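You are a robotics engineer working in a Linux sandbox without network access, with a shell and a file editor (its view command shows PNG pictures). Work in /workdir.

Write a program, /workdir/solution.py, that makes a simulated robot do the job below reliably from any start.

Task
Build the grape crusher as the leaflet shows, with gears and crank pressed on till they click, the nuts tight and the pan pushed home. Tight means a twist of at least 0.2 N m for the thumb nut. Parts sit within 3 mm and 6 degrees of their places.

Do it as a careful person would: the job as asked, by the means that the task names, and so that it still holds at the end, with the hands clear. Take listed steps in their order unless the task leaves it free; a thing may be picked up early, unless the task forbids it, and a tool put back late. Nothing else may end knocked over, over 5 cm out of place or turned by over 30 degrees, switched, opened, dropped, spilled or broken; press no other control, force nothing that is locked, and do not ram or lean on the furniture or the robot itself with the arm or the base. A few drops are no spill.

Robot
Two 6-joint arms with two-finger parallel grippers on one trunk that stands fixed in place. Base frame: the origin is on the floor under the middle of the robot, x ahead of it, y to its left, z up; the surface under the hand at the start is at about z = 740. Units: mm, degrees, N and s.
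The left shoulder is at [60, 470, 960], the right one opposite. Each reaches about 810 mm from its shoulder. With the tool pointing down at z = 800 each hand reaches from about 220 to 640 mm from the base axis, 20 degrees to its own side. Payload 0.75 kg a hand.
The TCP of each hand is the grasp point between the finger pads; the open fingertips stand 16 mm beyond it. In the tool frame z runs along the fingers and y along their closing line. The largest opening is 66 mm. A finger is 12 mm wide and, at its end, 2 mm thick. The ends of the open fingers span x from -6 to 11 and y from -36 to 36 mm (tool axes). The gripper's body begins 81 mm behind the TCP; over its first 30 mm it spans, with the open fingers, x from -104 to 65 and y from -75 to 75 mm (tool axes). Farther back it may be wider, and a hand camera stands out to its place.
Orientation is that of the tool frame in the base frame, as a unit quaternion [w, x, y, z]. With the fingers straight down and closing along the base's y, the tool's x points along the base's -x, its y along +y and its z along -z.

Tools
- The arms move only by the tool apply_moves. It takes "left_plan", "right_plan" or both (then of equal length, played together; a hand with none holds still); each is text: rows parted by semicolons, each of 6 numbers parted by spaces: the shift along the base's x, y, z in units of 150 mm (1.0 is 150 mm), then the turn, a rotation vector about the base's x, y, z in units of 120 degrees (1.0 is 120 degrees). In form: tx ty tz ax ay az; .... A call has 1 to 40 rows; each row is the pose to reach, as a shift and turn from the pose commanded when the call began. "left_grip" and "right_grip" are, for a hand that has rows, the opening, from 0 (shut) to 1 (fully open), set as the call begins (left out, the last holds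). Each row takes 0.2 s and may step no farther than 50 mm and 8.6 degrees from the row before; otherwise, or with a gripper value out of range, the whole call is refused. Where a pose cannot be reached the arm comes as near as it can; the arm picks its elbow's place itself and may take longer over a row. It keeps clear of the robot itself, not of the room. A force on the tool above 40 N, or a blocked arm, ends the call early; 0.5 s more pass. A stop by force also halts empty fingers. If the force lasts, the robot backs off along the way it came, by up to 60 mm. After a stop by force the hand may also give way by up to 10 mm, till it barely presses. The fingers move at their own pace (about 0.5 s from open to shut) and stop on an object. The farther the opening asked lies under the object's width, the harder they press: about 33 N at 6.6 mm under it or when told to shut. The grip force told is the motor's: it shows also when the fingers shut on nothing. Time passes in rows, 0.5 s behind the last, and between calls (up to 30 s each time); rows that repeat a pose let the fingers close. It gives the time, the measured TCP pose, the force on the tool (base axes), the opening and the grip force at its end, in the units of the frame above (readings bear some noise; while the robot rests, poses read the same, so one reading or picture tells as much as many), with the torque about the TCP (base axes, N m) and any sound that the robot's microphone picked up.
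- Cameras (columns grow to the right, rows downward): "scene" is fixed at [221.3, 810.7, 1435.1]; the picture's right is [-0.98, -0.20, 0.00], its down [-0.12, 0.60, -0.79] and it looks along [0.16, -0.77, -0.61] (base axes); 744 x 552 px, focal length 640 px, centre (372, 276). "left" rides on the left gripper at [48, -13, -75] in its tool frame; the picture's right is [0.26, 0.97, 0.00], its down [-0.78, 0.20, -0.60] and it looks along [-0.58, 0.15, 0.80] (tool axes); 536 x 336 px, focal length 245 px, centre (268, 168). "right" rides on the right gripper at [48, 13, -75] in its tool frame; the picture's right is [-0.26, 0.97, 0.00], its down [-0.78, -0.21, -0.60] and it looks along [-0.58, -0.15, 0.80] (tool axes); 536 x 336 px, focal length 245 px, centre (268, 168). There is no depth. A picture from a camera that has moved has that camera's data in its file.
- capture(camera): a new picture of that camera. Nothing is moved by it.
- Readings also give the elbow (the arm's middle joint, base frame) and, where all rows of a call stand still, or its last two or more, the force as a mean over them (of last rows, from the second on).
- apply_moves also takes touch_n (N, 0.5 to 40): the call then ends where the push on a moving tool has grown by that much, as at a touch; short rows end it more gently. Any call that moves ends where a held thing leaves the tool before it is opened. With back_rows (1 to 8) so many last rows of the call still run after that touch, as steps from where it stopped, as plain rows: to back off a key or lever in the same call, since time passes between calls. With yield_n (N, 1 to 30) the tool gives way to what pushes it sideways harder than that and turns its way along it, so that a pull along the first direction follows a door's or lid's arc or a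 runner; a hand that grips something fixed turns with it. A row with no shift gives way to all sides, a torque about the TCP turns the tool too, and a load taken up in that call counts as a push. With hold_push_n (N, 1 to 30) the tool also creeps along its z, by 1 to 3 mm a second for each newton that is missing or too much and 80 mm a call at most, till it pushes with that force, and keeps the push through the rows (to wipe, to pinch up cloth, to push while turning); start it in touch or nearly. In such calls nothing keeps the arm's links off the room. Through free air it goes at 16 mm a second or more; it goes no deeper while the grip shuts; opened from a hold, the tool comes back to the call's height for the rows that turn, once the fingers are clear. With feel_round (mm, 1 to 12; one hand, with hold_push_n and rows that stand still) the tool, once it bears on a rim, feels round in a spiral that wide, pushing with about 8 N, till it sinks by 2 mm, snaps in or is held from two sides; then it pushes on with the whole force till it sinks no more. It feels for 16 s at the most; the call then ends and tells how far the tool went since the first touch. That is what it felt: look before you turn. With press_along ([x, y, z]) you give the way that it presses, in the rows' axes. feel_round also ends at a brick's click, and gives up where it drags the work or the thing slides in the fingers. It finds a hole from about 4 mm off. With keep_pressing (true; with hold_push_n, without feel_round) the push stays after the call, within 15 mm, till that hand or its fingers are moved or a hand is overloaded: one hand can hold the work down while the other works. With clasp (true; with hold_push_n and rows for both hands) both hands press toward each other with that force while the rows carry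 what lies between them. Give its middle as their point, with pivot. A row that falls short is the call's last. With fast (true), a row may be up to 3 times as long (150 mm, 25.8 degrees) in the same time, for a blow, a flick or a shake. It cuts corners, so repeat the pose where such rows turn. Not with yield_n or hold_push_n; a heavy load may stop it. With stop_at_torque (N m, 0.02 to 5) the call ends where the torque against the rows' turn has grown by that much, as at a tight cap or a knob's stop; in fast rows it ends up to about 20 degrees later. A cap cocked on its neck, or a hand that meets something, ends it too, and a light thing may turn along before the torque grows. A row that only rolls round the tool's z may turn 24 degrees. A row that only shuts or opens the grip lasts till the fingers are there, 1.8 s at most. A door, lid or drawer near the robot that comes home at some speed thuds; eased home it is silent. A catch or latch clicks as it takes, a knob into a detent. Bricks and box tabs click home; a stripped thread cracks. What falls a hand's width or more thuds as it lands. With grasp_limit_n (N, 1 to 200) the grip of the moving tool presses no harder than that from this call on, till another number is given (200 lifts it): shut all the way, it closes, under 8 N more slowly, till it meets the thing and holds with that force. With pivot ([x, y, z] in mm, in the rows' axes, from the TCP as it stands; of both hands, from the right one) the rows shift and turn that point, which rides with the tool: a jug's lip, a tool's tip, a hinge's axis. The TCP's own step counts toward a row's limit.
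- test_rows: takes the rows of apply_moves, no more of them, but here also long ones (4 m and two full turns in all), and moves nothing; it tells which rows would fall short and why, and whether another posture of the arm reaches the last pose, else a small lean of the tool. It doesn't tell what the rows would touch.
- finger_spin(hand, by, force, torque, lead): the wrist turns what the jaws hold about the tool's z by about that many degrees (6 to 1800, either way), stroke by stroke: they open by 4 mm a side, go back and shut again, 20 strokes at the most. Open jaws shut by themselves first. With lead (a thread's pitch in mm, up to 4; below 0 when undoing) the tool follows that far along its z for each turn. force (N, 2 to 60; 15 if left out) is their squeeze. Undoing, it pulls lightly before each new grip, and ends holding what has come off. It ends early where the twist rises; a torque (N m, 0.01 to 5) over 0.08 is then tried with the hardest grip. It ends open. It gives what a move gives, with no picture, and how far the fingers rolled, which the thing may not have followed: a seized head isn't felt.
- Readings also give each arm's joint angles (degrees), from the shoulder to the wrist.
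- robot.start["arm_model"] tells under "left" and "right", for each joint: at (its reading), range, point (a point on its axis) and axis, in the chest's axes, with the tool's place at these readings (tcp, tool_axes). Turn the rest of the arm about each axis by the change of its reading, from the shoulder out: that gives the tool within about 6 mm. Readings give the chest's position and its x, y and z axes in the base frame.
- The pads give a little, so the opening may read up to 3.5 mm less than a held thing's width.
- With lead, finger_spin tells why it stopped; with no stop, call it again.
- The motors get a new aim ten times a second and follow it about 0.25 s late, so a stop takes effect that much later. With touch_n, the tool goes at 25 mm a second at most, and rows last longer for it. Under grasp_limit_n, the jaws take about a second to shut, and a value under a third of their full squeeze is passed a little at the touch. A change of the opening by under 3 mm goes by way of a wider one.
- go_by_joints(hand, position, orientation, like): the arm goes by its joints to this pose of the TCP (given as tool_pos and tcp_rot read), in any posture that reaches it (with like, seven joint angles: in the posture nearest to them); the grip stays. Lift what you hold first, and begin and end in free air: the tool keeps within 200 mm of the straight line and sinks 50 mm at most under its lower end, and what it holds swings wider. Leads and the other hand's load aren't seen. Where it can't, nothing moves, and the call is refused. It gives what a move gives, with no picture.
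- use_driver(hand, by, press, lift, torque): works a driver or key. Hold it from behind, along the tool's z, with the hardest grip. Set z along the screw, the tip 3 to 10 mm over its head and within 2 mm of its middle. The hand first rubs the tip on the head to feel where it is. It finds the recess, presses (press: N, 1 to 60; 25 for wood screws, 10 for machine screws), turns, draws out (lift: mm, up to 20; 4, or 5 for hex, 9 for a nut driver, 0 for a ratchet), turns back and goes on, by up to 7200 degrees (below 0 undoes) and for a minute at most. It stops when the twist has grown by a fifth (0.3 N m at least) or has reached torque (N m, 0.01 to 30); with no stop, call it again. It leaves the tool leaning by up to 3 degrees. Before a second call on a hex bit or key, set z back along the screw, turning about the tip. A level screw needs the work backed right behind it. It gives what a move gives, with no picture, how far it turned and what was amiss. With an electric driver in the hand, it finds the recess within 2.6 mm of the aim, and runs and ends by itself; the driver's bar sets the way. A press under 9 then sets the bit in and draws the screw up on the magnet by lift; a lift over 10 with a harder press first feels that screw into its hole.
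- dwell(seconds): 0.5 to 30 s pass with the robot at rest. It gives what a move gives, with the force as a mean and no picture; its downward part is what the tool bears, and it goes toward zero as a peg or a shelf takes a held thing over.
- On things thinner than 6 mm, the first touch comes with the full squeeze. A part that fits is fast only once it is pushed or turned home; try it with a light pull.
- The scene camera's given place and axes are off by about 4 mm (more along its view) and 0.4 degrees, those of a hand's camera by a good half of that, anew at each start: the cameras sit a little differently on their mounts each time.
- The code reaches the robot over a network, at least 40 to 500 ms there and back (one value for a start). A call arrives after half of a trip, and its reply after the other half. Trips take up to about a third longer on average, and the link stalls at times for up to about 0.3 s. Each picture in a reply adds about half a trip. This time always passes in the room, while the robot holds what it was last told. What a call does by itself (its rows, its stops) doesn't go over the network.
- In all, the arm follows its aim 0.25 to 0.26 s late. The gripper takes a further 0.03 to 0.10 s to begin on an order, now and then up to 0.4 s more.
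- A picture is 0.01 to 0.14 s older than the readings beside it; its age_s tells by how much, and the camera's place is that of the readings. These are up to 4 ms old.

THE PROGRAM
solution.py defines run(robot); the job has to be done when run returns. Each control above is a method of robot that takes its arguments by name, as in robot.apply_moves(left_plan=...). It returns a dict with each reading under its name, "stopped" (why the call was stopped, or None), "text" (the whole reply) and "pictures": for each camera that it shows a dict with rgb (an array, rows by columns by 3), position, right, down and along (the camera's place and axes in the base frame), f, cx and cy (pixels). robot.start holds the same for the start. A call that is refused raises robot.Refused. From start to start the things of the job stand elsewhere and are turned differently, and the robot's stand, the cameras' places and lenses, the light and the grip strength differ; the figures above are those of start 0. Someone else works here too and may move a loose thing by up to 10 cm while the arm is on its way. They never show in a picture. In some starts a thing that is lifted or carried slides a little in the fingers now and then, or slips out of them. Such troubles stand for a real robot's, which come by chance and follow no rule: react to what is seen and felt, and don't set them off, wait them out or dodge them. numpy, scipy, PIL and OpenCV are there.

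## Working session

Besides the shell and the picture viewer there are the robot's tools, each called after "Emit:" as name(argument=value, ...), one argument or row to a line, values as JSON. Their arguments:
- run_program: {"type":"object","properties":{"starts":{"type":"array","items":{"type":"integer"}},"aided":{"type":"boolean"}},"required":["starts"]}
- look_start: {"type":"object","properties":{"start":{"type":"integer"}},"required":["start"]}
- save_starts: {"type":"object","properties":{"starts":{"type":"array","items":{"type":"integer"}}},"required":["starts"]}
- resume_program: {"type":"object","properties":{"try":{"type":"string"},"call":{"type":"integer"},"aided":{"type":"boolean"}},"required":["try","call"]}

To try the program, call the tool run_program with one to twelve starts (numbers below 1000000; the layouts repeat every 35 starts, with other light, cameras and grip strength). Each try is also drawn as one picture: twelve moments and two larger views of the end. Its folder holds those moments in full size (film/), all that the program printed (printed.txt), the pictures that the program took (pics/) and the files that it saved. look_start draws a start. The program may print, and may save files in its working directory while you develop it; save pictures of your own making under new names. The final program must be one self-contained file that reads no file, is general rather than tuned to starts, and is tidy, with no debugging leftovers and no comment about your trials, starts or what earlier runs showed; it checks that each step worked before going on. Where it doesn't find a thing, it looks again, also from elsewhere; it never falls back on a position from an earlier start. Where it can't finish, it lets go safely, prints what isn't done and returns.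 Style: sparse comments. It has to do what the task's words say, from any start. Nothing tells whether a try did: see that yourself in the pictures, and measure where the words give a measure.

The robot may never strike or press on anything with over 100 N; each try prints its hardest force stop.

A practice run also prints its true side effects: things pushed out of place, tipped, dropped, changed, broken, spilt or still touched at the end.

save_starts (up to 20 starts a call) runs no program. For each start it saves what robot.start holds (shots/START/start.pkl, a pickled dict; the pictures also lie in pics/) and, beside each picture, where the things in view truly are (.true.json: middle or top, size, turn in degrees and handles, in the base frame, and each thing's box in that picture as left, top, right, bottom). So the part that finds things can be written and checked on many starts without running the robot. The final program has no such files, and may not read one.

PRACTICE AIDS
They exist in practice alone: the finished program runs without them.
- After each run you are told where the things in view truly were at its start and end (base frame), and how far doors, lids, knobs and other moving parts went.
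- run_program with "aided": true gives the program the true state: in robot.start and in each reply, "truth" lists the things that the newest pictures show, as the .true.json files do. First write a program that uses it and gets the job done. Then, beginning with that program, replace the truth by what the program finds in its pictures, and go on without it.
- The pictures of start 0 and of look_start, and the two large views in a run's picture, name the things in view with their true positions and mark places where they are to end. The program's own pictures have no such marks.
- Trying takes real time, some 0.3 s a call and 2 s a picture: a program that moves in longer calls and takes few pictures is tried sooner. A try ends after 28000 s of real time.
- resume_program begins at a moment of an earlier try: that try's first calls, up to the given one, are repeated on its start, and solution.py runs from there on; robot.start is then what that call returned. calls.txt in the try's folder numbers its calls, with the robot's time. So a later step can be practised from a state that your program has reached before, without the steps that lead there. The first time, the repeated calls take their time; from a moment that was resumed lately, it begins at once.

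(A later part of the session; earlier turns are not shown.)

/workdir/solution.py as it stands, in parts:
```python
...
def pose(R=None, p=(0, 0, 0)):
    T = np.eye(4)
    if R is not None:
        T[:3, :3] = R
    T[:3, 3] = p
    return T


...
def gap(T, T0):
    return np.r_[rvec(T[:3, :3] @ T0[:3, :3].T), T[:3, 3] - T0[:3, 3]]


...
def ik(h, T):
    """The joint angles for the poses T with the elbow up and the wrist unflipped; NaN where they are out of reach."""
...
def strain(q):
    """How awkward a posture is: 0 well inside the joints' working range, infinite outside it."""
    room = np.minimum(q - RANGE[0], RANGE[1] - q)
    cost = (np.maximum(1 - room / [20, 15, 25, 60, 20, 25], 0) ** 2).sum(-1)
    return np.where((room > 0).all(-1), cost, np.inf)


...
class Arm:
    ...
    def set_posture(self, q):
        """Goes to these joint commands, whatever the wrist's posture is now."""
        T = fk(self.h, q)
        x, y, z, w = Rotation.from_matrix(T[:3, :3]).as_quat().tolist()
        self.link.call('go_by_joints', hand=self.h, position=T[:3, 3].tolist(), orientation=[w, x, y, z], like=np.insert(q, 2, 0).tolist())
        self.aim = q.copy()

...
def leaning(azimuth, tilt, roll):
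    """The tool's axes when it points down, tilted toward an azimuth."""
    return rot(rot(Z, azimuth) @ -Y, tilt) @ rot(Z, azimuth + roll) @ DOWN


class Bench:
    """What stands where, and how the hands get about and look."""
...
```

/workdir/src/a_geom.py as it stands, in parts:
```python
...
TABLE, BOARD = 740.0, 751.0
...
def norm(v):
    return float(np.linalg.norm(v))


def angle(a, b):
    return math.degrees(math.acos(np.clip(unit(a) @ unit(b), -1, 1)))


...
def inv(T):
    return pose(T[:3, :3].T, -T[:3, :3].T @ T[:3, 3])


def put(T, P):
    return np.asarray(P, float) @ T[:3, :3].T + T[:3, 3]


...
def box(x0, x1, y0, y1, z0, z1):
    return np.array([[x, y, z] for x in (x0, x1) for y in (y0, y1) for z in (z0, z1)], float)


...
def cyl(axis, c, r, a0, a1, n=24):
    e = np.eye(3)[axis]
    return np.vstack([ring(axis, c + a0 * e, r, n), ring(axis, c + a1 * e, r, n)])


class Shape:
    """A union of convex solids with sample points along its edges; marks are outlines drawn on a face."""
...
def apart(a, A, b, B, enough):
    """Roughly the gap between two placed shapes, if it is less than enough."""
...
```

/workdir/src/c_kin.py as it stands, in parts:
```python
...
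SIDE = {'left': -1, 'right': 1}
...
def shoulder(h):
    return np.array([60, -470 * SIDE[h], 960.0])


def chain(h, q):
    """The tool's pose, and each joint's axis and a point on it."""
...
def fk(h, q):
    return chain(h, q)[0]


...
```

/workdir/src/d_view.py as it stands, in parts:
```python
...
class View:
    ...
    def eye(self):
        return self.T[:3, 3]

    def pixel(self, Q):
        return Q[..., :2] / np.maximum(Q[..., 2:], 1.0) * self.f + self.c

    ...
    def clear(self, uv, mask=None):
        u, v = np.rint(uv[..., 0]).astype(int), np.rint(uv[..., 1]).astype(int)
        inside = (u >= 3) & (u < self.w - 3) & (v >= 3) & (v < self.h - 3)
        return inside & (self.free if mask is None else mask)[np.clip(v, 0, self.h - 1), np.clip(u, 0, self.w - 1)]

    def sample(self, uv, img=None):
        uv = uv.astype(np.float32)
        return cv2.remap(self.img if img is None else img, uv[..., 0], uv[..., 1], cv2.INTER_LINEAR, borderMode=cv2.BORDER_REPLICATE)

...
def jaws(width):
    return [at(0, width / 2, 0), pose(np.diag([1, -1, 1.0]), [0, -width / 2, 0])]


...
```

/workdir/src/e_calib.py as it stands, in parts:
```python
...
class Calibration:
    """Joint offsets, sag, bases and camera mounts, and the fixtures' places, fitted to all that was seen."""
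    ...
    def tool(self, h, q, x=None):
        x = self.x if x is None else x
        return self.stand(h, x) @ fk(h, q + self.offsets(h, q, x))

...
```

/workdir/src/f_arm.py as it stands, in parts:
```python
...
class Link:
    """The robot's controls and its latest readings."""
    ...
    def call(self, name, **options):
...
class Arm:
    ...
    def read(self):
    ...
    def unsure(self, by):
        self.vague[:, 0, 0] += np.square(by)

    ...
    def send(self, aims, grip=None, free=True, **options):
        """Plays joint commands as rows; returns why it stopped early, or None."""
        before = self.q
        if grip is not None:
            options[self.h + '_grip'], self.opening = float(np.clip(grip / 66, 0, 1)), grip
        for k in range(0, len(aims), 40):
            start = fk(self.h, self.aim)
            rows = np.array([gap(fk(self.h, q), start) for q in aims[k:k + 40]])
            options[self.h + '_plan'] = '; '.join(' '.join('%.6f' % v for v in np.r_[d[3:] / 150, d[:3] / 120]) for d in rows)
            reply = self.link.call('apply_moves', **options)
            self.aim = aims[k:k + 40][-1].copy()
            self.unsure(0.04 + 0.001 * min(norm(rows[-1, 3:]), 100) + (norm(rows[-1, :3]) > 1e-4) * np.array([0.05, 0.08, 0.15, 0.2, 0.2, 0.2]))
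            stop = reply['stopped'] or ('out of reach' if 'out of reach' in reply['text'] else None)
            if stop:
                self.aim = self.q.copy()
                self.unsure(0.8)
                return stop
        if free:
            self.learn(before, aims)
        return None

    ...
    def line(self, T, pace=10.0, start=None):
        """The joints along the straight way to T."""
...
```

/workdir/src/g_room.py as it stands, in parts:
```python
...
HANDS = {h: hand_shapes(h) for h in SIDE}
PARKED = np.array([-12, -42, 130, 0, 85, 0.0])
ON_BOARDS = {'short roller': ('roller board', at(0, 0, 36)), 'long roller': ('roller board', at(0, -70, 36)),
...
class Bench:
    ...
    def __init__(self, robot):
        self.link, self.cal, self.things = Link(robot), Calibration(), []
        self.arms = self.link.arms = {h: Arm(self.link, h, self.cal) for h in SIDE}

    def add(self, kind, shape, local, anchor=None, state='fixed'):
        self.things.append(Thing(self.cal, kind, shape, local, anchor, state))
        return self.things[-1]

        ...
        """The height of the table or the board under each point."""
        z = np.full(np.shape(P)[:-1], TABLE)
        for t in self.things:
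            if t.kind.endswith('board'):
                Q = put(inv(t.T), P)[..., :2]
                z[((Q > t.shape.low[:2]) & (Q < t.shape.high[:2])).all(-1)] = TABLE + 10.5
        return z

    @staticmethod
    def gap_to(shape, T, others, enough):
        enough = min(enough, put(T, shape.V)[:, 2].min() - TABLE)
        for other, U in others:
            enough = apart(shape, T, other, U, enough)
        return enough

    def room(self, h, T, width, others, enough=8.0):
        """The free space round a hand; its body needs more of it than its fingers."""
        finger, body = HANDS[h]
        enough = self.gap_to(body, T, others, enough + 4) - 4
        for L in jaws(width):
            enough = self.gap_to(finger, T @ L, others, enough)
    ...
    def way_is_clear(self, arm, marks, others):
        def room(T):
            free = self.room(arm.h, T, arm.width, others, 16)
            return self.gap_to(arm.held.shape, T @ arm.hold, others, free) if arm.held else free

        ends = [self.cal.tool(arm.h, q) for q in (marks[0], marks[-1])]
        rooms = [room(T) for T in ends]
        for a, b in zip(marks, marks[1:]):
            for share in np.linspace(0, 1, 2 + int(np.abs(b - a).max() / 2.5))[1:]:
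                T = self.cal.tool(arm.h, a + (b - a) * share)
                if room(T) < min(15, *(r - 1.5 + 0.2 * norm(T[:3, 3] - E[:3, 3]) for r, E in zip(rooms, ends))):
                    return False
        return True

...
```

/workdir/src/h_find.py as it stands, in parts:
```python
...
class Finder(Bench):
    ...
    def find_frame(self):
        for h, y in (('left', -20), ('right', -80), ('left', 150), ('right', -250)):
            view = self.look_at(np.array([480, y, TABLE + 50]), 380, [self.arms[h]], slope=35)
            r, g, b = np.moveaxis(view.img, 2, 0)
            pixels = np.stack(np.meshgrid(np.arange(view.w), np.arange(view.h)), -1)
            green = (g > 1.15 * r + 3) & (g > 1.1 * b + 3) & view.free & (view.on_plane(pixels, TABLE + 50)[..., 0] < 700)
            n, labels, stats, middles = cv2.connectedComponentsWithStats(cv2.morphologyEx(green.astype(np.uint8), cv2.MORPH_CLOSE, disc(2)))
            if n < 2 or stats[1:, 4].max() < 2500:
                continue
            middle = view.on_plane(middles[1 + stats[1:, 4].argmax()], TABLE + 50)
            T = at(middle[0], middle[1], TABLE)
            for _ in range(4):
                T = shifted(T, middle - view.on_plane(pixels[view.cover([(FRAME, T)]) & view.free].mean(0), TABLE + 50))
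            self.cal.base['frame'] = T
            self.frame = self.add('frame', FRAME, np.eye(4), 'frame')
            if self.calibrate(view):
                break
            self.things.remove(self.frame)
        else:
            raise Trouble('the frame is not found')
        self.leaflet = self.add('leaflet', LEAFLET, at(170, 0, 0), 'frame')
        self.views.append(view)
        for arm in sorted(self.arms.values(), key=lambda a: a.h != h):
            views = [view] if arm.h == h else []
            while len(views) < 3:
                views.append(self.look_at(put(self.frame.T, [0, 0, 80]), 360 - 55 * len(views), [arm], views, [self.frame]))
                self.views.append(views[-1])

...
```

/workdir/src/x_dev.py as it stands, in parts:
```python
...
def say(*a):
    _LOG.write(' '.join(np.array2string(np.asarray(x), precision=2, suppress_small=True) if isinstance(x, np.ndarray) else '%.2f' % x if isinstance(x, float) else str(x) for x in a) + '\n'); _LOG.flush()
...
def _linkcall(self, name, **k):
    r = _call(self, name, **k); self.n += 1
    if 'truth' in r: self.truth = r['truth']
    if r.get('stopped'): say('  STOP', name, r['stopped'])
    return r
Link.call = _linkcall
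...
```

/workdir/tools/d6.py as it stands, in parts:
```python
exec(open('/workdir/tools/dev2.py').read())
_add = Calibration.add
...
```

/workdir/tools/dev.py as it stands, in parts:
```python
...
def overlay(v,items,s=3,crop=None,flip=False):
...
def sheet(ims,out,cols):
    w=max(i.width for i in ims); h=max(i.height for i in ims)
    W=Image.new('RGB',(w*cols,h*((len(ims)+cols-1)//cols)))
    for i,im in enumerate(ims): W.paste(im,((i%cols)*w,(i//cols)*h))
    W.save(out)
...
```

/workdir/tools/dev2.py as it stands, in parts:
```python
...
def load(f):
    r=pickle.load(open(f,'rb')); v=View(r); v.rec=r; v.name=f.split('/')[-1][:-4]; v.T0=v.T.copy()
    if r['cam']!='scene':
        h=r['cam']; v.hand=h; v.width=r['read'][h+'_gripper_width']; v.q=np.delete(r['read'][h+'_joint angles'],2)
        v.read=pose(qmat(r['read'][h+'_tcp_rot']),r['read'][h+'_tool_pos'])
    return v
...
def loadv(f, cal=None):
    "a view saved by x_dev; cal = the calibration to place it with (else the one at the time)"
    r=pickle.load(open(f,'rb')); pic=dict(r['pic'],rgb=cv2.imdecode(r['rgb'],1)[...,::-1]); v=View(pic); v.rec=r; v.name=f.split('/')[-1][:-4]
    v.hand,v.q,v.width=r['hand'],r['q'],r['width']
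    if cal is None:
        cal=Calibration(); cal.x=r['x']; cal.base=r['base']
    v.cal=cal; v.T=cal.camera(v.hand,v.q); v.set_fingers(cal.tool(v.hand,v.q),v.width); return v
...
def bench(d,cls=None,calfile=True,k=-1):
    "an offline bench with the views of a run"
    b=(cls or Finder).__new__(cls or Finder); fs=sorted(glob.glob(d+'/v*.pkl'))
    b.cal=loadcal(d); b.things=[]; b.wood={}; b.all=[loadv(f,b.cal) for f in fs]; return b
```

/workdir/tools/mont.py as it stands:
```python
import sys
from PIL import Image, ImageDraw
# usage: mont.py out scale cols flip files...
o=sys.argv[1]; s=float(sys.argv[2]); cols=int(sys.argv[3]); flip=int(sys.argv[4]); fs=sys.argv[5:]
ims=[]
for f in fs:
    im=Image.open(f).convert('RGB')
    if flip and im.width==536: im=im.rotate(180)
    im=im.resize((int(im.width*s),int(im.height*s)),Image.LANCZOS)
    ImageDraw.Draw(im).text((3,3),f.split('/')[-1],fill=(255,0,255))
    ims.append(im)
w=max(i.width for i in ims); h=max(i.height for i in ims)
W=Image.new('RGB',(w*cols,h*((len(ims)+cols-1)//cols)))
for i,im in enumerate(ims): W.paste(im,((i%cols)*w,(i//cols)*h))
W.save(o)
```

```bash
cd /workdir && grep -n -B3 -A3 "STOP\|trouble" runs/017_start1/log.txt | cut -c1-200; tail -5 runs/017_start28/log.txt | cut -c1-200; tail -3 runs/017_start28/calls.txt | cut -c1-1500; grep -l "trouble" runs/017*/log.txt; grep -h trouble runs/017*/log.txt; ls runs/017_start28/film
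```

```text
54-  view 20 right t 82.90 call 44
55-    cal roller board sup 0.60 size 495 strain 0.56 [ 0.1   0.04  0.01 -0.14  0.36  0.15]
56-  view 21 right t 85.50 call 46
57:trouble nut the right arm was stopped on its way: out of reach
58:trouble nut the right arm was stopped on its way: out of reach
59-  view 22 right t 89.00 call 50
60-    cal roller board sup 0.64 size 309 strain 0.52 [-0.12 -0.03  0.05  0.3  -1.08 -0.25]
61:  STOP apply_moves stopped in row 3 (right hand): the force on the tool passed its limit at 44 N (the readings are from after the stop) (hand on the robot's body); the commanded pose is now the mea
62:trouble nut the right arm was stopped on its way: stopped in row 3 (right hand): the force on the tool passed its limit at 44 N (the readings are from after the stop) (hand on the robot's body); th
63-  view 23 right t 95.20 call 53
64-    cal roller board sup 0.80 size 712 strain 0.18 [ 0.01  0.03 -0.   -0.27  0.09 -0.02]
65-  view 24 right t 98.10 call 55
  view 9 right t 41.00 call 20
  view 10 right t 43.70 call 22
    cal frame sup 0.86 size 633 strain 3.63 [ 0.12 -0.13 -0.09  0.1   0.83 -0.4 ]
  view 11 right t 47.00 call 24
  STOP apply_moves stopped in row 10 (right hand): the arm was blocked (hand on something outside); the commanded pose is now the measured one
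23 47.0 s apply_moves
24 47.1 s capture
25 49.6 s apply_moves
runs/017_start0/log.txt
runs/017_start1/log.txt
runs/017_start12/log.txt
runs/017_start20/log.txt
runs/017_start6/log.txt
runs/017_start7/log.txt
trouble nut the right arm was stopped on its way: out of reach
trouble nut the right arm was stopped on its way: out of reach
trouble nut the right arm was stopped on its way: out of reach
trouble nut the right arm was stopped on its way: out of reach
trouble nut the right arm was stopped on its way: out of reach
trouble nut the right arm was stopped on its way: stopped in row 3 (right hand): the force on the tool passed its limit at 44 N (the readings are from after the stop) (hand on the robot's body); the commanded pose is now the measured one
trouble bar the right arm was stopped on its way: stopped in row 25 (right hand): the arm was blocked (forearm on something outside); the commanded pose is now the measured one
trouble bar the right arm was stopped on its way: stopped in row 8 (right hand): the arm was blocked; the commanded pose is now the measured one
trouble block the right arm finds no free way
trouble nut the right arm was stopped on its way: out of reach
trouble nut the right arm was stopped on its way: out of reach
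trouble block the left arm was stopped on its way: out of reach
trouble block the right arm was stopped on its way: out of reach
00_0s.png
01_6s.png
02_6s.png
03_12s.png
04_23s.png
05_30s.png
06_30s.png
07_38s.png
08_44s.png
09_50s.png
10_50s.png
11_50s.png
```

View /workdir/runs/017_start28/film.png

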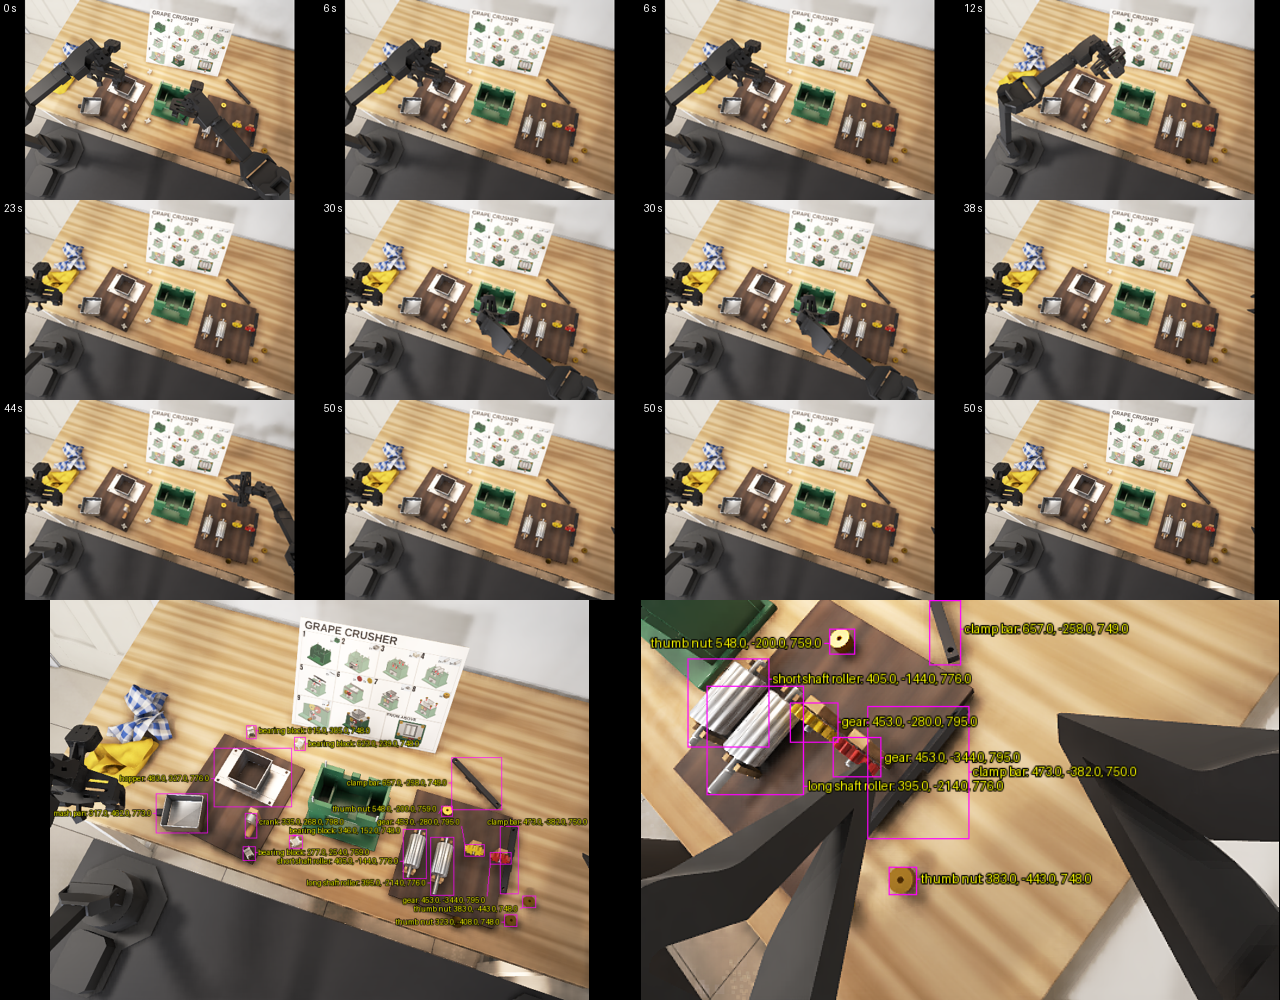

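```bash
cd /workdir && cat > tools/d8.py <<'EOF'
exec(open('/workdir/tools/dev2.py').read())
G=np.stack(np.meshgrid(np.arange(-200,1400,6.),np.arange(-1300,1200,6.),TABLE,indexing='ij'),-1)[:,:,0]
ims=[]
for s in sys.argv[1:]:
    acc=np.zeros(G.shape); wt=np.zeros(G.shape[:2])
    for f in sorted(glob.glob(f'runs/017_start{s}/v*.pkl'))[2:]:
        v=loadv(f); Q=put(inv(v.T),G); uv=v.pixel(Q); far=np.linalg.norm(Q,axis=2)
        w=v.clear(uv)*(Q[...,2]>50)*((v.eye[2]-TABLE)/far)**4; acc+=v.sample(uv)*w[...,None]; wt+=w
    im=Image.fromarray((acc/np.maximum(wt,1e-9)[...,None])[::-1,::-1].clip(0,255).astype(np.uint8)).resize((625,400)); d=ImageDraw.Draw(im)
    for y in range(-1200,1200,200): d.text(((1200-y)/4-8,388),str(y),fill='red'); d.line([((1200-y)/4,380),((1200-y)/4,388)],fill='red')
    for x in range(0,1400,200): d.text((8,(1400-x)/4-5),str(x),fill='red'); d.line([(0,(1400-x)/4),(6,(1400-x)/4)],fill='red')
    d.text((300,3),s,fill='red'); ims.append(im)
sheet(ims,'v/a.png',2)
EOF
python3 tools/d8.py 28 0 1 6 12 20; python3 - <<'EOF'
import os; os.chdir('/workdir')
exec(open('/workdir/tools/dev2.py').read())
for s,ks in ((28,[11]),(1,[21,22,23])):
    for k in ks:
        v=loadv(f'runs/017_start{s}/v{k:03d}.pkl'); print(s,k,v.q,fk(v.hand,v.q)[:3,3])
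EOF
for s in 0 1 12 20 6 7; do echo == $s; grep -B2 -A1 "^trouble" runs/017_start$s/log.txt | grep -v "cal " | cut -c1-130; done
```

```text
28 11 [-18.55  -5.28 119.92  29.02  82.33  60.91] [ 333.74 -460.61  970.62]
1 21 [-67.64  25.74 136.86  55.49  60.95  18.37] [ 272.26 -607.89  795.86]
1 22 [-61.6   22.71 138.16  52.09  60.69  15.51] [ 276.01 -580.62  802.8 ]
1 23 [-7.21 33.93 93.04 21.42 46.41 -7.95] [ 548.34 -478.52  804.77]
== 0
  view 21 right t 102.10 call 46
trouble nut the right arm was stopped on its way: out of reach
  view 22 right t 110.70 call 49
trouble nut the right arm was stopped on its way: out of reach
  view 23 right t 116.20 call 52
--
trouble nut the right arm was stopped on its way: out of reach
  view 27 right t 133.90 call 61
== 1
  view 21 right t 85.50 call 46
trouble nut the right arm was stopped on its way: out of reach
trouble nut the right arm was stopped on its way: out of reach
  view 22 right t 89.00 call 50
  STOP apply_moves stopped in row 3 (right hand): the force on the tool passed its limit at 44 N (the readings are from after the 
trouble nut the right arm was stopped on its way: stopped in row 3 (right hand): the force on the tool passed its limit at 44 N (t
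  view 23 right t 95.20 call 53
== 12
surveyed 17 cpu 6.78 [533.22   1.4  740.  ] [33.37  8.51 -0.09 -1.16  2.27 -0.3   0.47 -3.13  0.43]
  STOP apply_moves stopped in row 25 (right hand): the arm was blocked (forearm on something outside); the commanded pose is now t
trouble bar the right arm was stopped on its way: stopped in row 25 (right hand): the arm was blocked (forearm on something outsid
  STOP apply_moves stopped in row 8 (right hand): the arm was blocked; the commanded pose is now the measured one
trouble bar the right arm was stopped on its way: stopped in row 8 (right hand): the arm was blocked; the commanded pose is now th
  view 20 right t 97.30 call 46
== 20
  view 34 right t 151.50 call 73
trouble block the right arm finds no free way
  view 35 left t 164.90 call 76
== 6
  view 24 right t 97.00 call 52
trouble nut the right arm was stopped on its way: out of reach
trouble nut the right arm was stopped on its way: out of reach
  view 25 right t 105.70 call 56
--
trouble block the left arm was stopped on its way: out of reach
  view 32 left t 146.50 call 72
== 7
trouble block the right arm was stopped on its way: out of reach
  view 33 right t 150.60 call 71
```

View /workdir/v/a.png

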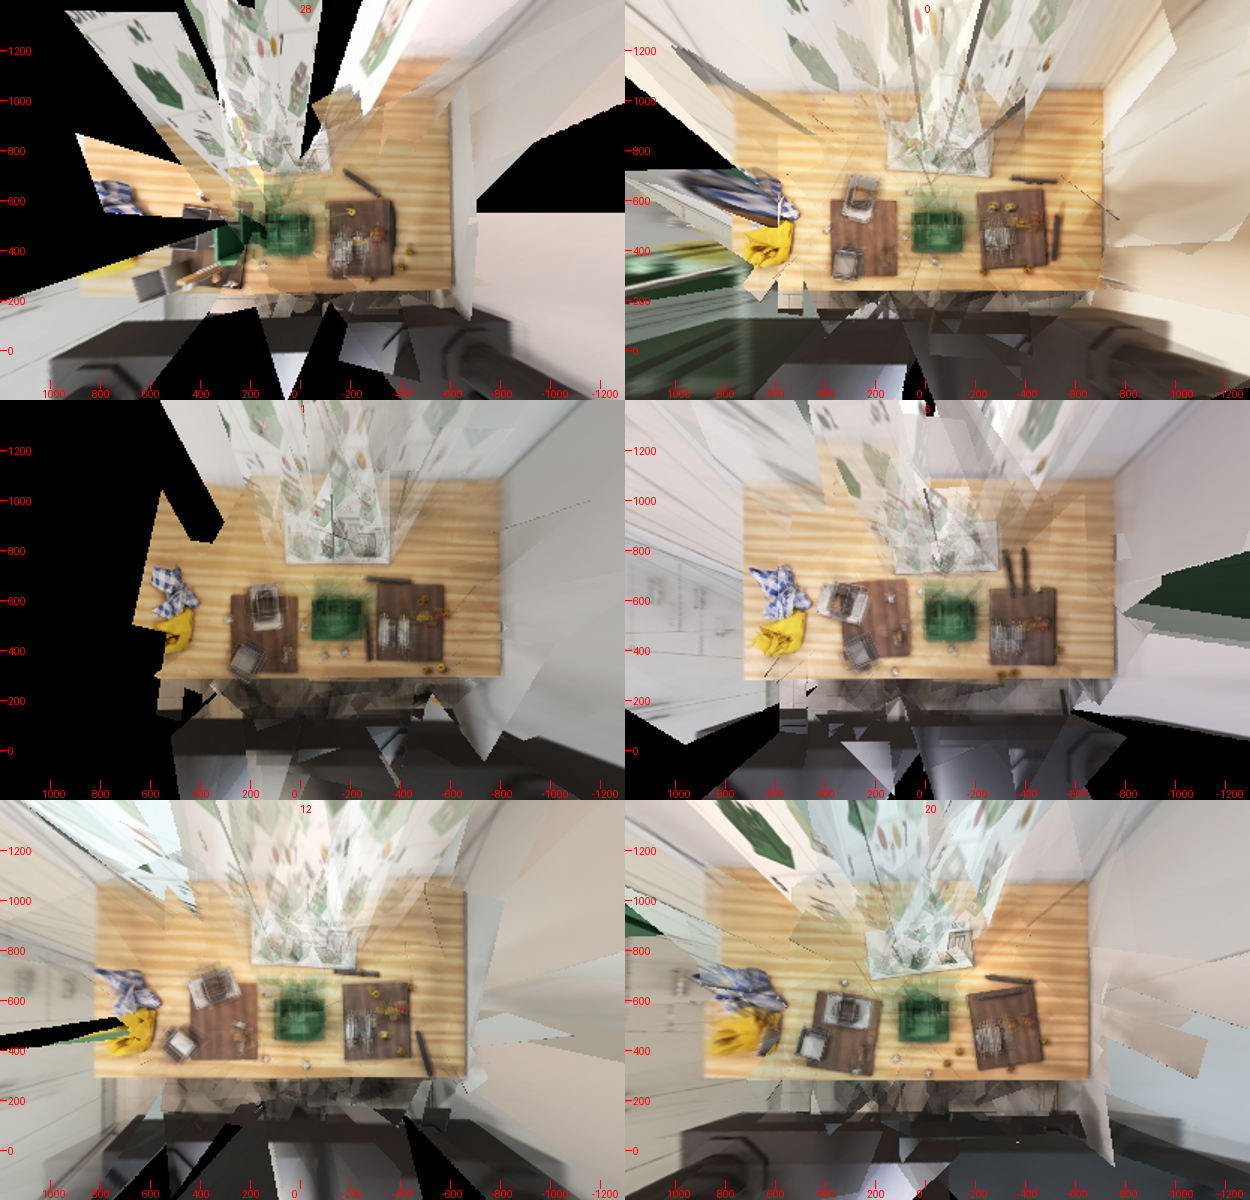

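```bash
cd /workdir && cat > tools/d9.py <<'EOF'
exec(open('/workdir/tools/dev2.py').read())
c=[]
for f in sorted(glob.glob('runs/017_start*/v*.pkl')):
    r=pickle.load(open(f,'rb')); p=r['pic']; h=r['hand']
    a=angle(p['along'],np.array([60,-470*SIDE[h],800])-p['position']); c.append((a,f))
c.sort(); print(c[:8])
vs=[loadv(f) for _,f in c[:6]]
B=Shape([box(-200,150,-600,600,700,760)]+[cyl(2,shoulder(h)*[1,1,0],100,760,960,12) for h in SIDE],6)
sheet([overlay(v,[(B,np.eye(4))],1,None,True) for v in vs],'v/a.png',3)
EOF
python3 tools/d9.py; python3 tools/mont.py v/b.png 1 2 0 runs/017_start1/film/05*.png runs/017_start1/film/06*.png;  python3 tools/mont.py v/c.png 1 1 0 v/a.png v/b.png
```

```text
[(24.46219823912213, 'runs/017_start7/v013.pkl'), (27.825756760062745, 'runs/017_start5/v010.pkl'), (30.110474745964943, 'runs/017_start11/v011.pkl'), (33.24708330194109, 'runs/017_start6/v009.pkl'), (33.32033269499725, 'runs/017_start2/v038.pkl'), (35.82210169210795, 'runs/017_start13/v038.pkl'), (36.00413851699137, 'runs/017_start5/v009.pkl'), (36.55727091278745, 'runs/017_start28/v011.pkl')]
```

View /workdir/v/c.png

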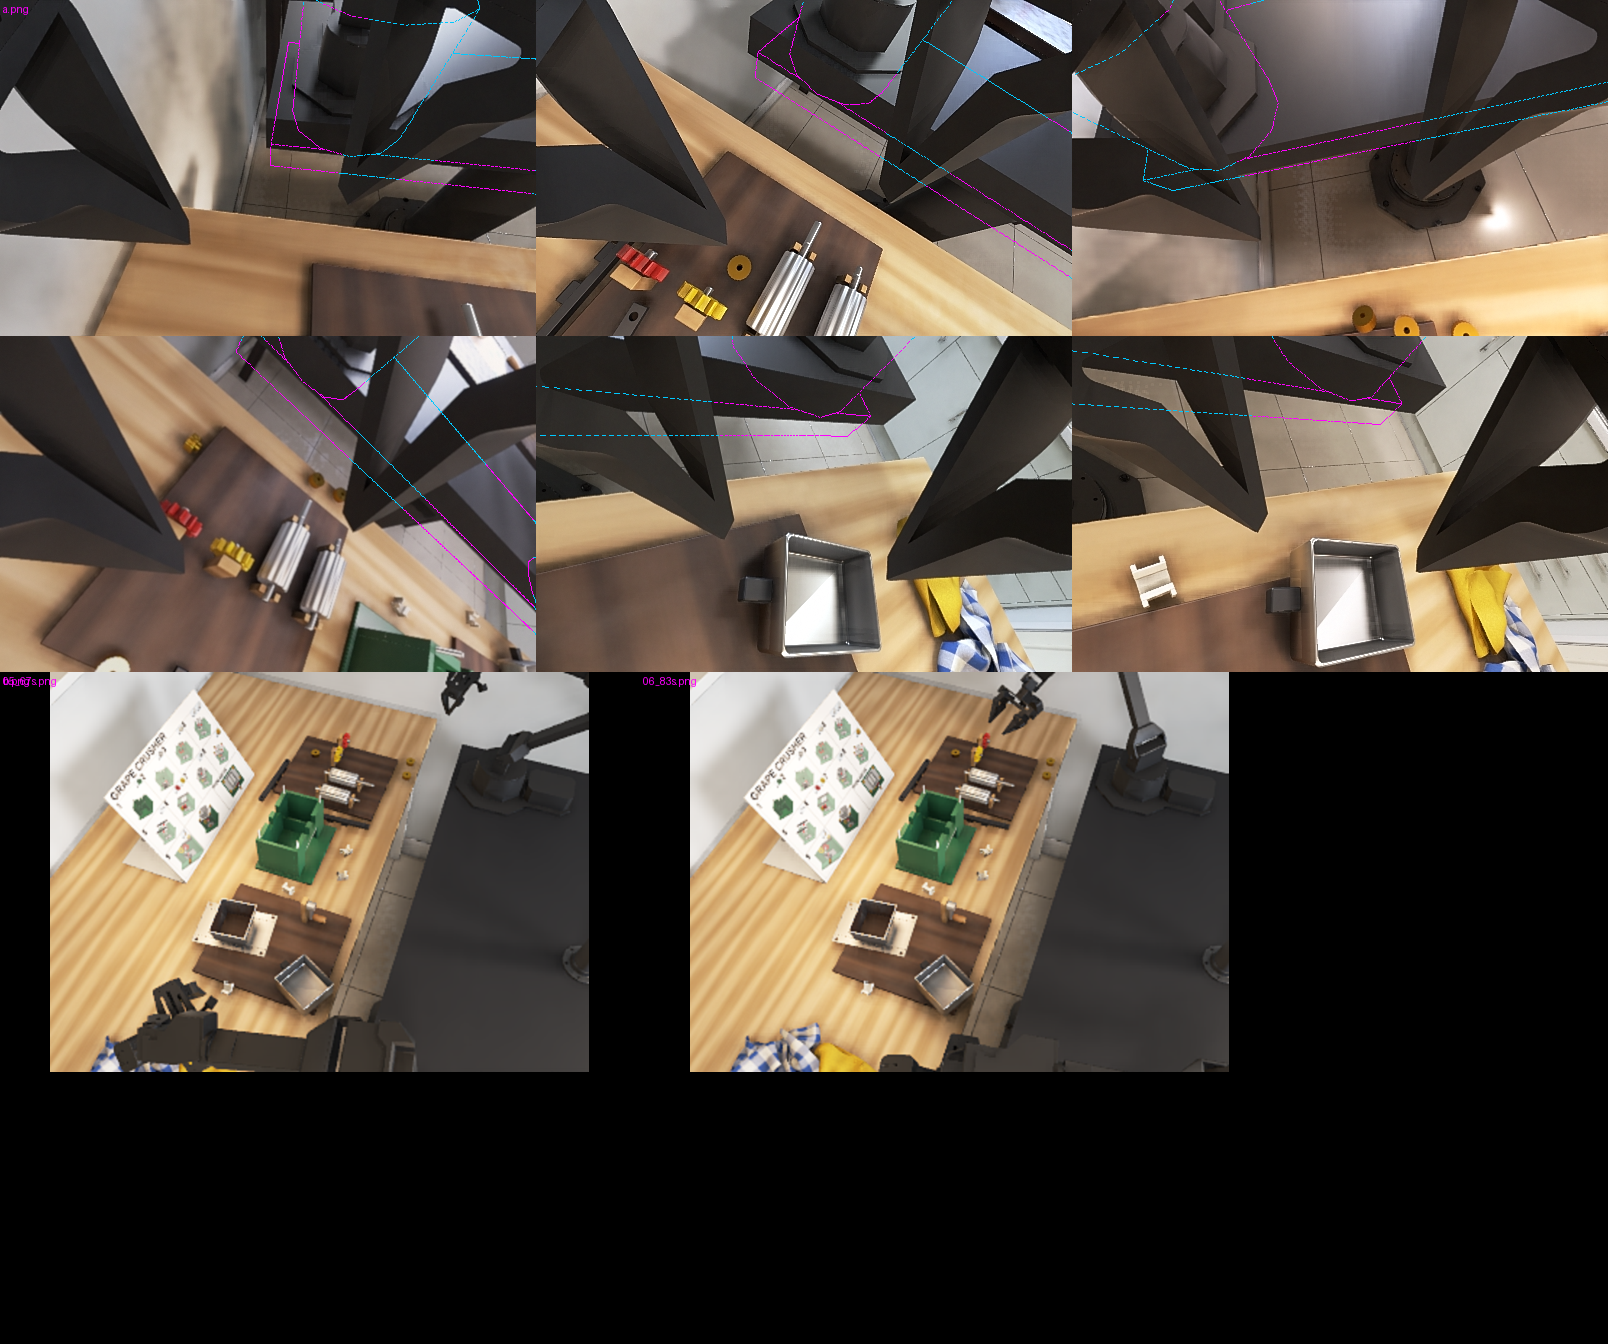

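```bash
cd /workdir && cat > src/t6.py <<'EOF'

def run(robot):
    b = Bench(robot); arm = b.arms['right']
    arm.set_posture(np.array([0, -10, 100, 0, 70, 0.0]))
    rng, out = np.random.default_rng(1), []
    start = fk('right', arm.aim)
    while len(out) < 420:
        if len(out) % 2:
            T = pose(leaning(rng.uniform(-180, 180), rng.uniform(0, 60), rng.uniform(-180, 180)), [rng.uniform(230, 480), rng.uniform(-620, -200), rng.uniform(750, 1000)])
            q = ik('right', T)
        else:
            q = rng.uniform([-30, -60, 30, -145, 10, -168], [90, 60, 168, 145, 119, 168])
        if not np.isfinite(strain(q)) or fk('right', q)[2, 3] < 745: continue
        qs = [arm.aim + (q - arm.aim) * (i + 1) / 30 for i in range(30)]
        rows = [gap(fk('right', a), start) for a in qs]
        try:
            text = robot.test_rows(right_plan='; '.join(' '.join('%.6f' % v for v in np.r_[d[3:] / 150, d[:3] / 120]) for d in rows))['text']
        except robot.Refused as e:
            text = 'refused ' + str(e)
        out.append((q, text))
    pickle.dump((arm.aim, out), open('tests.pkl', 'wb'))
EOF
cat src/[a-k]_*.py src/x_dev.py src/t6.py > solution.py
```

```text
(no output)
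```

Emit:
run_program(
  starts=[0],
)

```text
start 0: the program ran to its end; ended at 87 s after 421 calls; force stops 0; side effects: none; picture: runs/018_start0/film.png
truly, at the start (base frame, mm): mash pan middle [348.0, 315.0, 773.0], turned 81.0 degrees; bearing block middle [623.0, 59.0, 748.0], turned 89.0 degrees; bearing block middle [349.0, -38.0, 748.0], turned 29.0 degrees; bearing block middle [442.0, 83.0, 748.0], turned -59.0 degrees; bearing block middle [472.0, 389.0, 748.0], turned -45.0 degrees; short shaft roller middle [434.0, -255.0, 776.0], turned -86.0 degrees; long shaft roller middle [428.0, -326.0, 776.0], turned -86.0 degrees; clamp bar middle [443.0, -521.0, 749.0], turned 176.0 degrees; clamp bar middle [664.0, -437.0, 747.0], turned -94.0 degrees; hopper middle [601.0, 258.0, 775.0], turned -15.0 degrees; gear middle [490.0, -388.0, 795.0], turned -86.0 degrees; gear middle [494.0, -452.0, 795.0], turned -86.0 degrees; crank middle [366.0, 153.0, 798.0], turned -90.0 degrees; thumb nut middle [304.0, -232.0, 748.0], turned -22.0 degrees; thumb nut middle [560.0, -285.0, 759.0], turned -61.0 degrees; thumb nut middle [315.0, -414.0, 748.0], turned 32.0 degrees
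truly, at the end (base frame, mm): mash pan middle [348.0, 315.0, 773.0], turned 81.0 degrees; bearing block middle [623.0, 59.0, 748.0], turned 89.0 degrees; bearing block middle [349.0, -38.0, 748.0], turned 29.0 degrees; bearing block middle [442.0, 83.0, 748.0], turned -59.0 degrees; bearing block middle [472.0, 389.0, 748.0], turned -45.0 degrees; short shaft roller middle [434.0, -255.0, 776.0], turned -86.0 degrees; long shaft roller middle [428.0, -326.0, 776.0], turned -86.0 degrees; clamp bar middle [443.0, -521.0, 749.0], turned 176.0 degrees; clamp bar middle [664.0, -437.0, 747.0], turned -94.0 degrees; hopper middle [601.0, 258.0, 775.0], turned -15.0 degrees; gear middle [490.0, -388.0, 795.0], turned -86.0 degrees; gear middle [494.0, -452.0, 795.0], turned -86.0 degrees; crank middle [366.0, 153.0, 798.0], turned -90.0 degrees; thumb nut middle [304.0, -232.0, 748.0], turned -22.0 degrees; thumb nut middle [315.0, -414.0, 748.0], turned 32.0 degrees; thumb nut middle [554.0, -347.0, 759.0], turned 27.0 degrees
```

```bash
cd /workdir && python3 - <<'EOF'
import pickle,re,collections,glob
a,out=pickle.load(open(sorted(glob.glob('runs/*/tests.pkl'))[-1],'rb'))
C=collections.Counter(re.sub(r'[-\d.]+','#',t)[:260] for q,t in out)
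for k,n in C.most_common(8): print(n,k)
print([t for q,t in out if 'short' in t or 'reach' in t][:1])
EOF
```

```text
327 every row is in reach
14 right hand would fall short: row # (row #: the arm is stretched; short by # mm and # degrees; another posture of the arm reaches the last pose)
6 right hand would fall short: row # (row #: joint # at its end (# is at the shoulder); short by # mm and # degrees; another posture of the arm reaches the last pose)
6 right hand would fall short: row #, # (row #: joint # at its end (# is at the shoulder); short by # mm and # degrees; another posture of the arm reaches the last pose)
5 right hand would fall short: row #, #, #, # (row #: joint # at its end (# is at the shoulder); short by # mm and # degrees; another posture of the arm reaches the last pose)
4 right hand would fall short: row #, #, #, #, #, #, #, # (row #: joint # at its end (# is at the shoulder); short by # mm and # degrees; another posture of the arm reaches the last pose)
4 right hand would fall short: row #, #, # (row #: joint # at its end (# is at the shoulder); short by # mm and # degrees; another posture of the arm reaches the last pose)
4 right hand would fall short: row #, #, # (row #: the arm would meet the robot's body; short by # mm and # degrees; no clear posture reaches the last pose from here; it does with the tool turned by [#, #, #] degrees about the base axes)
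['every row is in reach']
```

```bash
cd /workdir && python3 - <<'EOF'
exec(open('/workdir/tools/dev2.py').read())
import re
a,out=pickle.load(open(sorted(glob.glob('runs/*/tests.pkl'))[-1],'rb'))
np.set_printoptions(precision=0)
L=[]
for q,t in out:
    m=re.search(r'\(row (\d+): ([^;]*); short by ([\d.]+) mm and ([\d.]+)',t)
    if m:
        k=int(m.group(1)); u=a+(q-a)*k/30; T=fk('right',u); L.append((m.group(2)[:26],k,u,T[:3,3],put(T,[-108,0,-105]),m.group(3),m.group(4)))
    elif 'every' not in t: print(t[:200])
L.sort(key=lambda l:l[0])
import itertools
for k,g in itertools.groupby(L,lambda l:l[0]):
    g=list(g); print(k,len(g))
    for l in g[:(30 if 'meet' in k else 9)]: print('  ',*l[1:])
EOF
```

```text
joint 4 at its end (1 is a 3
   23 [-14.  -2. 150.  92.  48.  88.] [ 369. -391.  898.] [ 226. -436.  896.] 3.0 82.0
   25 [  9.  42. 107.  97. 104. 112.] [ 419. -217.  937.] [ 332. -331.  891.] 3.0 92.0
   30 [  15.    5.  143.  -69.   65. -108.] [ 330. -572.  891.] [ 209. -488.  919.] 1.0 114.0
joint 5 at its end (1 is a 2
   23 [  11.  -43.  114. -101.   30. -108.] [ 354. -514. 1391.] [ 287. -523. 1257.] 11.0 241.0
   29 [  58.  -17.  133. -127.  112.  -95.] [ 302. -359. 1263.] [ 269. -383. 1118.] 19.0 326.0
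joint 6 at its end (1 is a 32
   24 [ 55.  35. 117. -59.  89. -78.] [ 356. -343.  855.] [ 225. -278.  819.] 4.0 133.0
   26 [ 64.  12. 136. -40.  69. -88.] [ 251. -349.  849.] [ 115. -295.  882.] 3.0 116.0
   28 [ 68.  25. 112. -57.  94. -78.] [ 325. -255.  921.] [ 190. -207.  877.] 5.0 116.0
   27 [  19.   30.  108.  -19.   62. -146.] [ 401. -412.  787.] [ 315. -364.  901.] 4.0 59.0
   26 [  46.   33.   74.  -38.  104. -125.] [ 428. -254.  955.] [ 310. -173. 1003.] 3.0 76.0
   30 [ -4.   2. 142.  45.  43. 136.] [ 320. -392.  842.] [ 205. -448.  922.] 4.0 76.0
   29 [ 78.   1. 122. -55.  77. -80.] [ 278. -219.  978.] [ 129. -205.  960.] 4.0 94.0
   23 [  47.   36.   90. -104.   39.  -55.] [ 567. -112.  917.] [ 432. -123.  852.] 7.0 68.0
   24 [  56.  -14.  129.  -38.   49. -108.] [ 319. -250.  976.] [ 170. -264.  999.] 5.0 62.0
the arm can't take that po 5
   20 [ 47.  16. 143. -95.  62. -48.] [ 391. -370.  870.] [ 249. -349.  824.] 6.0 127.0
   30 [ 32. -38.  63.  59.  32.  20.] [ 104. -336. 1637.] [ 135. -482. 1621.] 22.0 4.0
   26 [-37.  22. 141.  74.  58.  75.] [ 354. -487.  814.] [ 214. -541.  824.] 4.0 155.0
   26 [ 41. -38.  64.   0.  34. 121.] [ 188. -356. 1601.] [ 202. -467. 1500.] 7.0 2.0
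   25 [ 54. -36.  61.  65. 104. -94.] [ -50. -323. 1431.] [ -83. -449. 1507.] 31.0 346.0
the arm is stretched 16
   29 [ -7. -13.  63.  96.  53. 154.] [ 383. -351. 1545.] [ 304. -362. 1417.] 18.0 326.0
   24 [ 55. -44.  54. 107.  88. -44.] [-193. -502. 1531.] [-104. -593. 1610.] 44.0 310.0
   25 [  68.   11.   55.  -93.   62. -114.] [ 401. -105. 1416.] [ 325. -115. 1286.] 27.0 328.0
   25 [  18.  -24.   81.  119.  107. -117.] [  86. -286. 1469.] [ 105. -435. 1484.] 18.0 236.0
   27 [  59.  -19.   79. -102.   60. -118.] [ 352. -307. 1492.] [ 298. -311. 1352.] 19.0 304.0
   28 [ -5. -46.  52. 117.  94. -94.] [-158. -271. 1503.] [-219. -409. 1509.] 31.0 305.0
   26 [  -2.   -5.   81.  -96.   40. -129.] [ 526. -617. 1385.] [ 427. -605. 1272.] 11.0 302.0
   30 [  39.   -5.   31.    6.   24. -166.] [ 300. -268. 1664.] [ 270. -253. 1517.] 23.0 331.0
   30 [  22.  -32.   32.   29.   35. -166.] [  31. -422. 1710.] [  28. -385. 1564.] 32.0 332.0
the arm would meet the oth 1
   24 [ 69.  30.  45.  -6.  73. 104.] [ 290.   81. 1094.] [ 350.  -27. 1180.] 7.0 1.0
the arm would meet the rob 34
   30 [ 85.  27. 105. -65.  28. 158.] [185.  41. 854.] [231. -54. 961.] 18.0 2.0
   23 [ -4.  43. 127. -31.  78. -31.] [ 199. -582.  772.] [ 295. -479.  720.] 15.0 5.0
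   29 [ 43.  14. 148. -60.  25. -31.] [ 285. -362.  767.] [ 190. -261.  825.] 7.0 3.0
   28 [ -18.  -33.  162.   61.  102. -141.] [ 137. -315. 1008.] [ 141. -393. 1137.] 9.0 6.0
   17 [ 47.  23. 116.  29.  80.  14.] [ 169. -217.  848.] [ 315. -181.  844.] 14.0 2.0
   25 [ 62.  40. 114. 116.  86.  93.] [118.  14. 910.] [  95. -126.  857.] 12.0 5.0
   25 [ 21.  17. 141. -26.  85.  71.] [ 185. -517.  867.] [ 332. -507.  897.] 6.0 2.0
   16 [ 37.  23. 133. -16.  82.  25.] [ 197. -437.  836.] [ 322. -356.  811.] 16.0 5.0
   22 [ 56.  11. 141. -31.  59. -32.] [ 229. -377.  818.] [ 180. -236.  837.] 7.0 3.0
   28 [ 79.  20. 126. 135.  37.  32.] [ 72.  22. 887.] [ 100. -116.  835.] 8.0 2.0
   18 [ 45.  25. 140. -29.  65. 100.] [ 213. -440.  794.] [ 325. -400.  887.] 8.0 2.0
   28 [ 71.  15. 138. -67.  38. 121.] [ 263. -227.  804.] [ 289. -202.  950.] 11.0 1.0
   26 [ 32.  18. 133.  11.  78.  95.] [ 164. -364.  837.] [ 276. -441.  902.] 9.0 3.0
   26 [  46.   43.   98.   51.  100. -114.] [ 174. -135.  854.] [259. -82. 967.] 10.0 3.0
   23 [ 65.  15. 142.  82.  78.   6.] [ -15. -169.  909.] [ 115. -187.  835.] 19.0 4.0
   28 [-65.   1. 160.  63.  49. -96.] [ 242. -537.  829.] [ 269. -632.  943.] 10.0 3.0
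   26 [ 48. -32. 153.   0.  61. -73.] [ 157. -363.  893.] [ 103. -269.  997.] 5.0 2.0
   30 [  43.   46.  101.   33.   88. -140.] [ 195. -198.  779.] [ 233. -157.  918.] 4.0 1.0
   20 [ 30.   4. 144.  22.  42.  97.] [ 217. -322.  810.] [ 250. -444.  892.] 4.0 1.0
   30 [ 43.  50. 110.  93. 100. -38.] [197. -72. 861.] [328. -77. 788.] 8.0 2.0
   30 [-46.  -9. 164.  75.  33. -13.] [ 264. -529.  831.] [ 197. -653.  884.] 12.0 5.0
   24 [-17. -46. 146. -19. 100. -69.] [  93. -549.  982.] [ 194. -447. 1028.] 8.0 2.0
   24 [ 10.   2. 146.   2.  59.  43.] [ 200. -440.  826.] [ 327. -496.  884.] 11.0 2.0
   24 [ 67.  43.  80.  48.  66. 129.] [134.  43. 829.] [194. -88. 871.] 31.0 6.0
   19 [  1.  10. 142. -28.  70.  12.] [ 196. -555.  844.] [ 339. -509.  847.] 10.0 2.0
   25 [ -7.  34. 146.  55.  98. -67.] [ 180. -322.  901.] [ 314. -360.  844.] 5.0 3.0
   15 [ 18.  25. 129.  -0.  93.  45.] [ 184. -432.  859.] [ 328. -465.  831.] 8.0 3.0
   26 [ -5.  48. 136. -44. 107.  -7.] [ 158. -613.  885.] [ 195. -559.  749.] 8.0 6.0
   29 [-16. -25. 162.  28.  17. 120.] [ 279. -504.  859.] [ 140. -539.  903.] 8.0 4.0
   23 [ 22.  34. 130.  64.  89. -50.] [ 193. -224.  859.] [ 340. -229.  826.] 12.0 3.0
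```

```bash
cd /workdir && python3 - <<'EOF'
s=open('src/g_room.py').read()
s=s.replace('''PARKED =''','''TRUNK = Shape([box(-300, 175, -610, 610, 740, 840)] + [cyl(2, shoulder(h) * [1, 1, 0], r, 840, z, 12) for h in SIDE for r, z in ((115, 860), (88, 1030))], 60)
WALL = -645.0
PARKED =''')
s=s.replace('''    @staticmethod
    def gap_to(shape, T, others, enough):
        enough = min(enough, put(T, shape.V)[:, 2].min() - TABLE)
        for other, U in others:
''','''    def gap_to(self, shape, T, others, enough):
        low = put(T, shape.V).min(0)
        enough = min(enough, low[2] - TABLE, low[1] - self.wall)
        for other, U in others + [(TRUNK, np.eye(4))] * bool(low[0] < 200):
''')
s=s.replace('''        self.link, self.cal, self.things = Link(robot), Calibration(), []
''','''        self.link, self.cal, self.things, self.wall = Link(robot), Calibration(), [], -600.0
''')
s=s.replace('''                T = self.cal.tool(arm.h, a + (b - a) * share)
                if room(T)''','''                T = self.cal.tool(arm.h, a + (b - a) * share)
                if chain(arm.h, a + (b - a) * share)[2][2, 1] < self.wall + 50:
                    return False
                if room(T)''')
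open('src/g_room.py','w').write(s)
s=open('src/h_find.py').read()
s=s.replace("        self.leaflet = self.add(","        self.wall = self.frame.T[1, 3] + WALL\n        self.leaflet = self.add(")
open('src/h_find.py','w').write(s)
s=open('src/f_arm.py').read()
a=s.index("        for k in range(0, len(aims), 40):"); b=s.index("        if free:\n")
s=s[:a]+'''        rest = list(aims)
        while rest:
            start = fk(self.h, self.aim)
            rows = np.array(list(itertools.takewhile(lambda d: norm(d[:3]) < 160, (gap(fk(self.h, q), start) for q in rest[:40]))))
            options[self.h + '_plan'] = '; '.join(' '.join('%.6f' % v for v in np.r_[d[3:] / 150, d[:3] / 120]) for d in rows)
            reply = self.link.call('apply_moves', **options)
            self.aim, rest = rest[len(rows) - 1].copy(), rest[len(rows):]
            self.unsure(0.04 + 0.001 * min(norm(rows[-1, 3:]), 100) + (norm(rows[-1, :3]) > 1e-4) * np.array([0.05, 0.08, 0.15, 0.2, 0.2, 0.2]))
            if reply['stopped']:
                self.aim = self.q.copy()
                self.unsure(0.8)
                return reply['stopped']
            if 'out of reach' in reply['text']:
                self.set_posture(self.q)
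                return 'out of reach'
'''+s[b:]
open('src/f_arm.py','w').write(s)
s=open('src/x_dev.py').read()
s=s.replace("    if r.get('stopped'): say('  STOP', name, r['stopped'])\n","""    if r.get('stopped'): say('  STOP', name, r['stopped'][:150])
    for line in r['text'].split('\\n'):
        if 'out of reach' in line or 'sound' in line or 'click' in line or 'thud' in line: say('  TEXT', self.n, line[:250])
""")
open('src/x_dev.py','w').write(s)
EOF
sed -i 's/b.wood={};/b.wood={}; b.wall=b.cal.fixture("frame")[1,3]+WALL;/' tools/dev2.py
python3 - <<'EOF'
import os; os.chdir('/workdir')
exec(open('/workdir/tools/dev2.py').read())
import re
a,out=pickle.load(open(sorted(glob.glob('runs/*/tests.pkl'))[-1],'rb'))
b=Bench.__new__(Bench); b.wall=-2000
def room(q):
    T=fk('right',q); f,body=HANDS['right']; return round(min([apart(body,T,TRUNK,np.eye(4),64)-4]+[apart(f,T@L,TRUNK,np.eye(4),60) for L in jaws(66)]))
bad=[];good=[]
for q,t in out:
    m=re.search(r'\(row (\d+): ([^;]*); short by ([\d.]+) mm and ([\d.]+)',t)
    if m and "robot's body" in m.group(2): bad.append(room(a+(q-a)*int(m.group(1))/30))
    elif 'every' in t: good.append(room(q))
print(sorted(bad)); print(sorted(good)[:25])
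EOF
```

```text
[-41, -30, -26, -20, -20, -17, -16, -16, -15, -14, -13, -12, -11, -11, -10, -10, -9, -9, -9, -9, -8, -8, -8, -7, -7, -7, -6, -6, -6, -5, -5, -2, -2, 0]
[-16, -9, -7, -3, -2, -2, -1, 2, 2, 6, 7, 8, 9, 12, 12, 14, 15, 18, 20, 20, 21, 23, 23, 24, 28]
```

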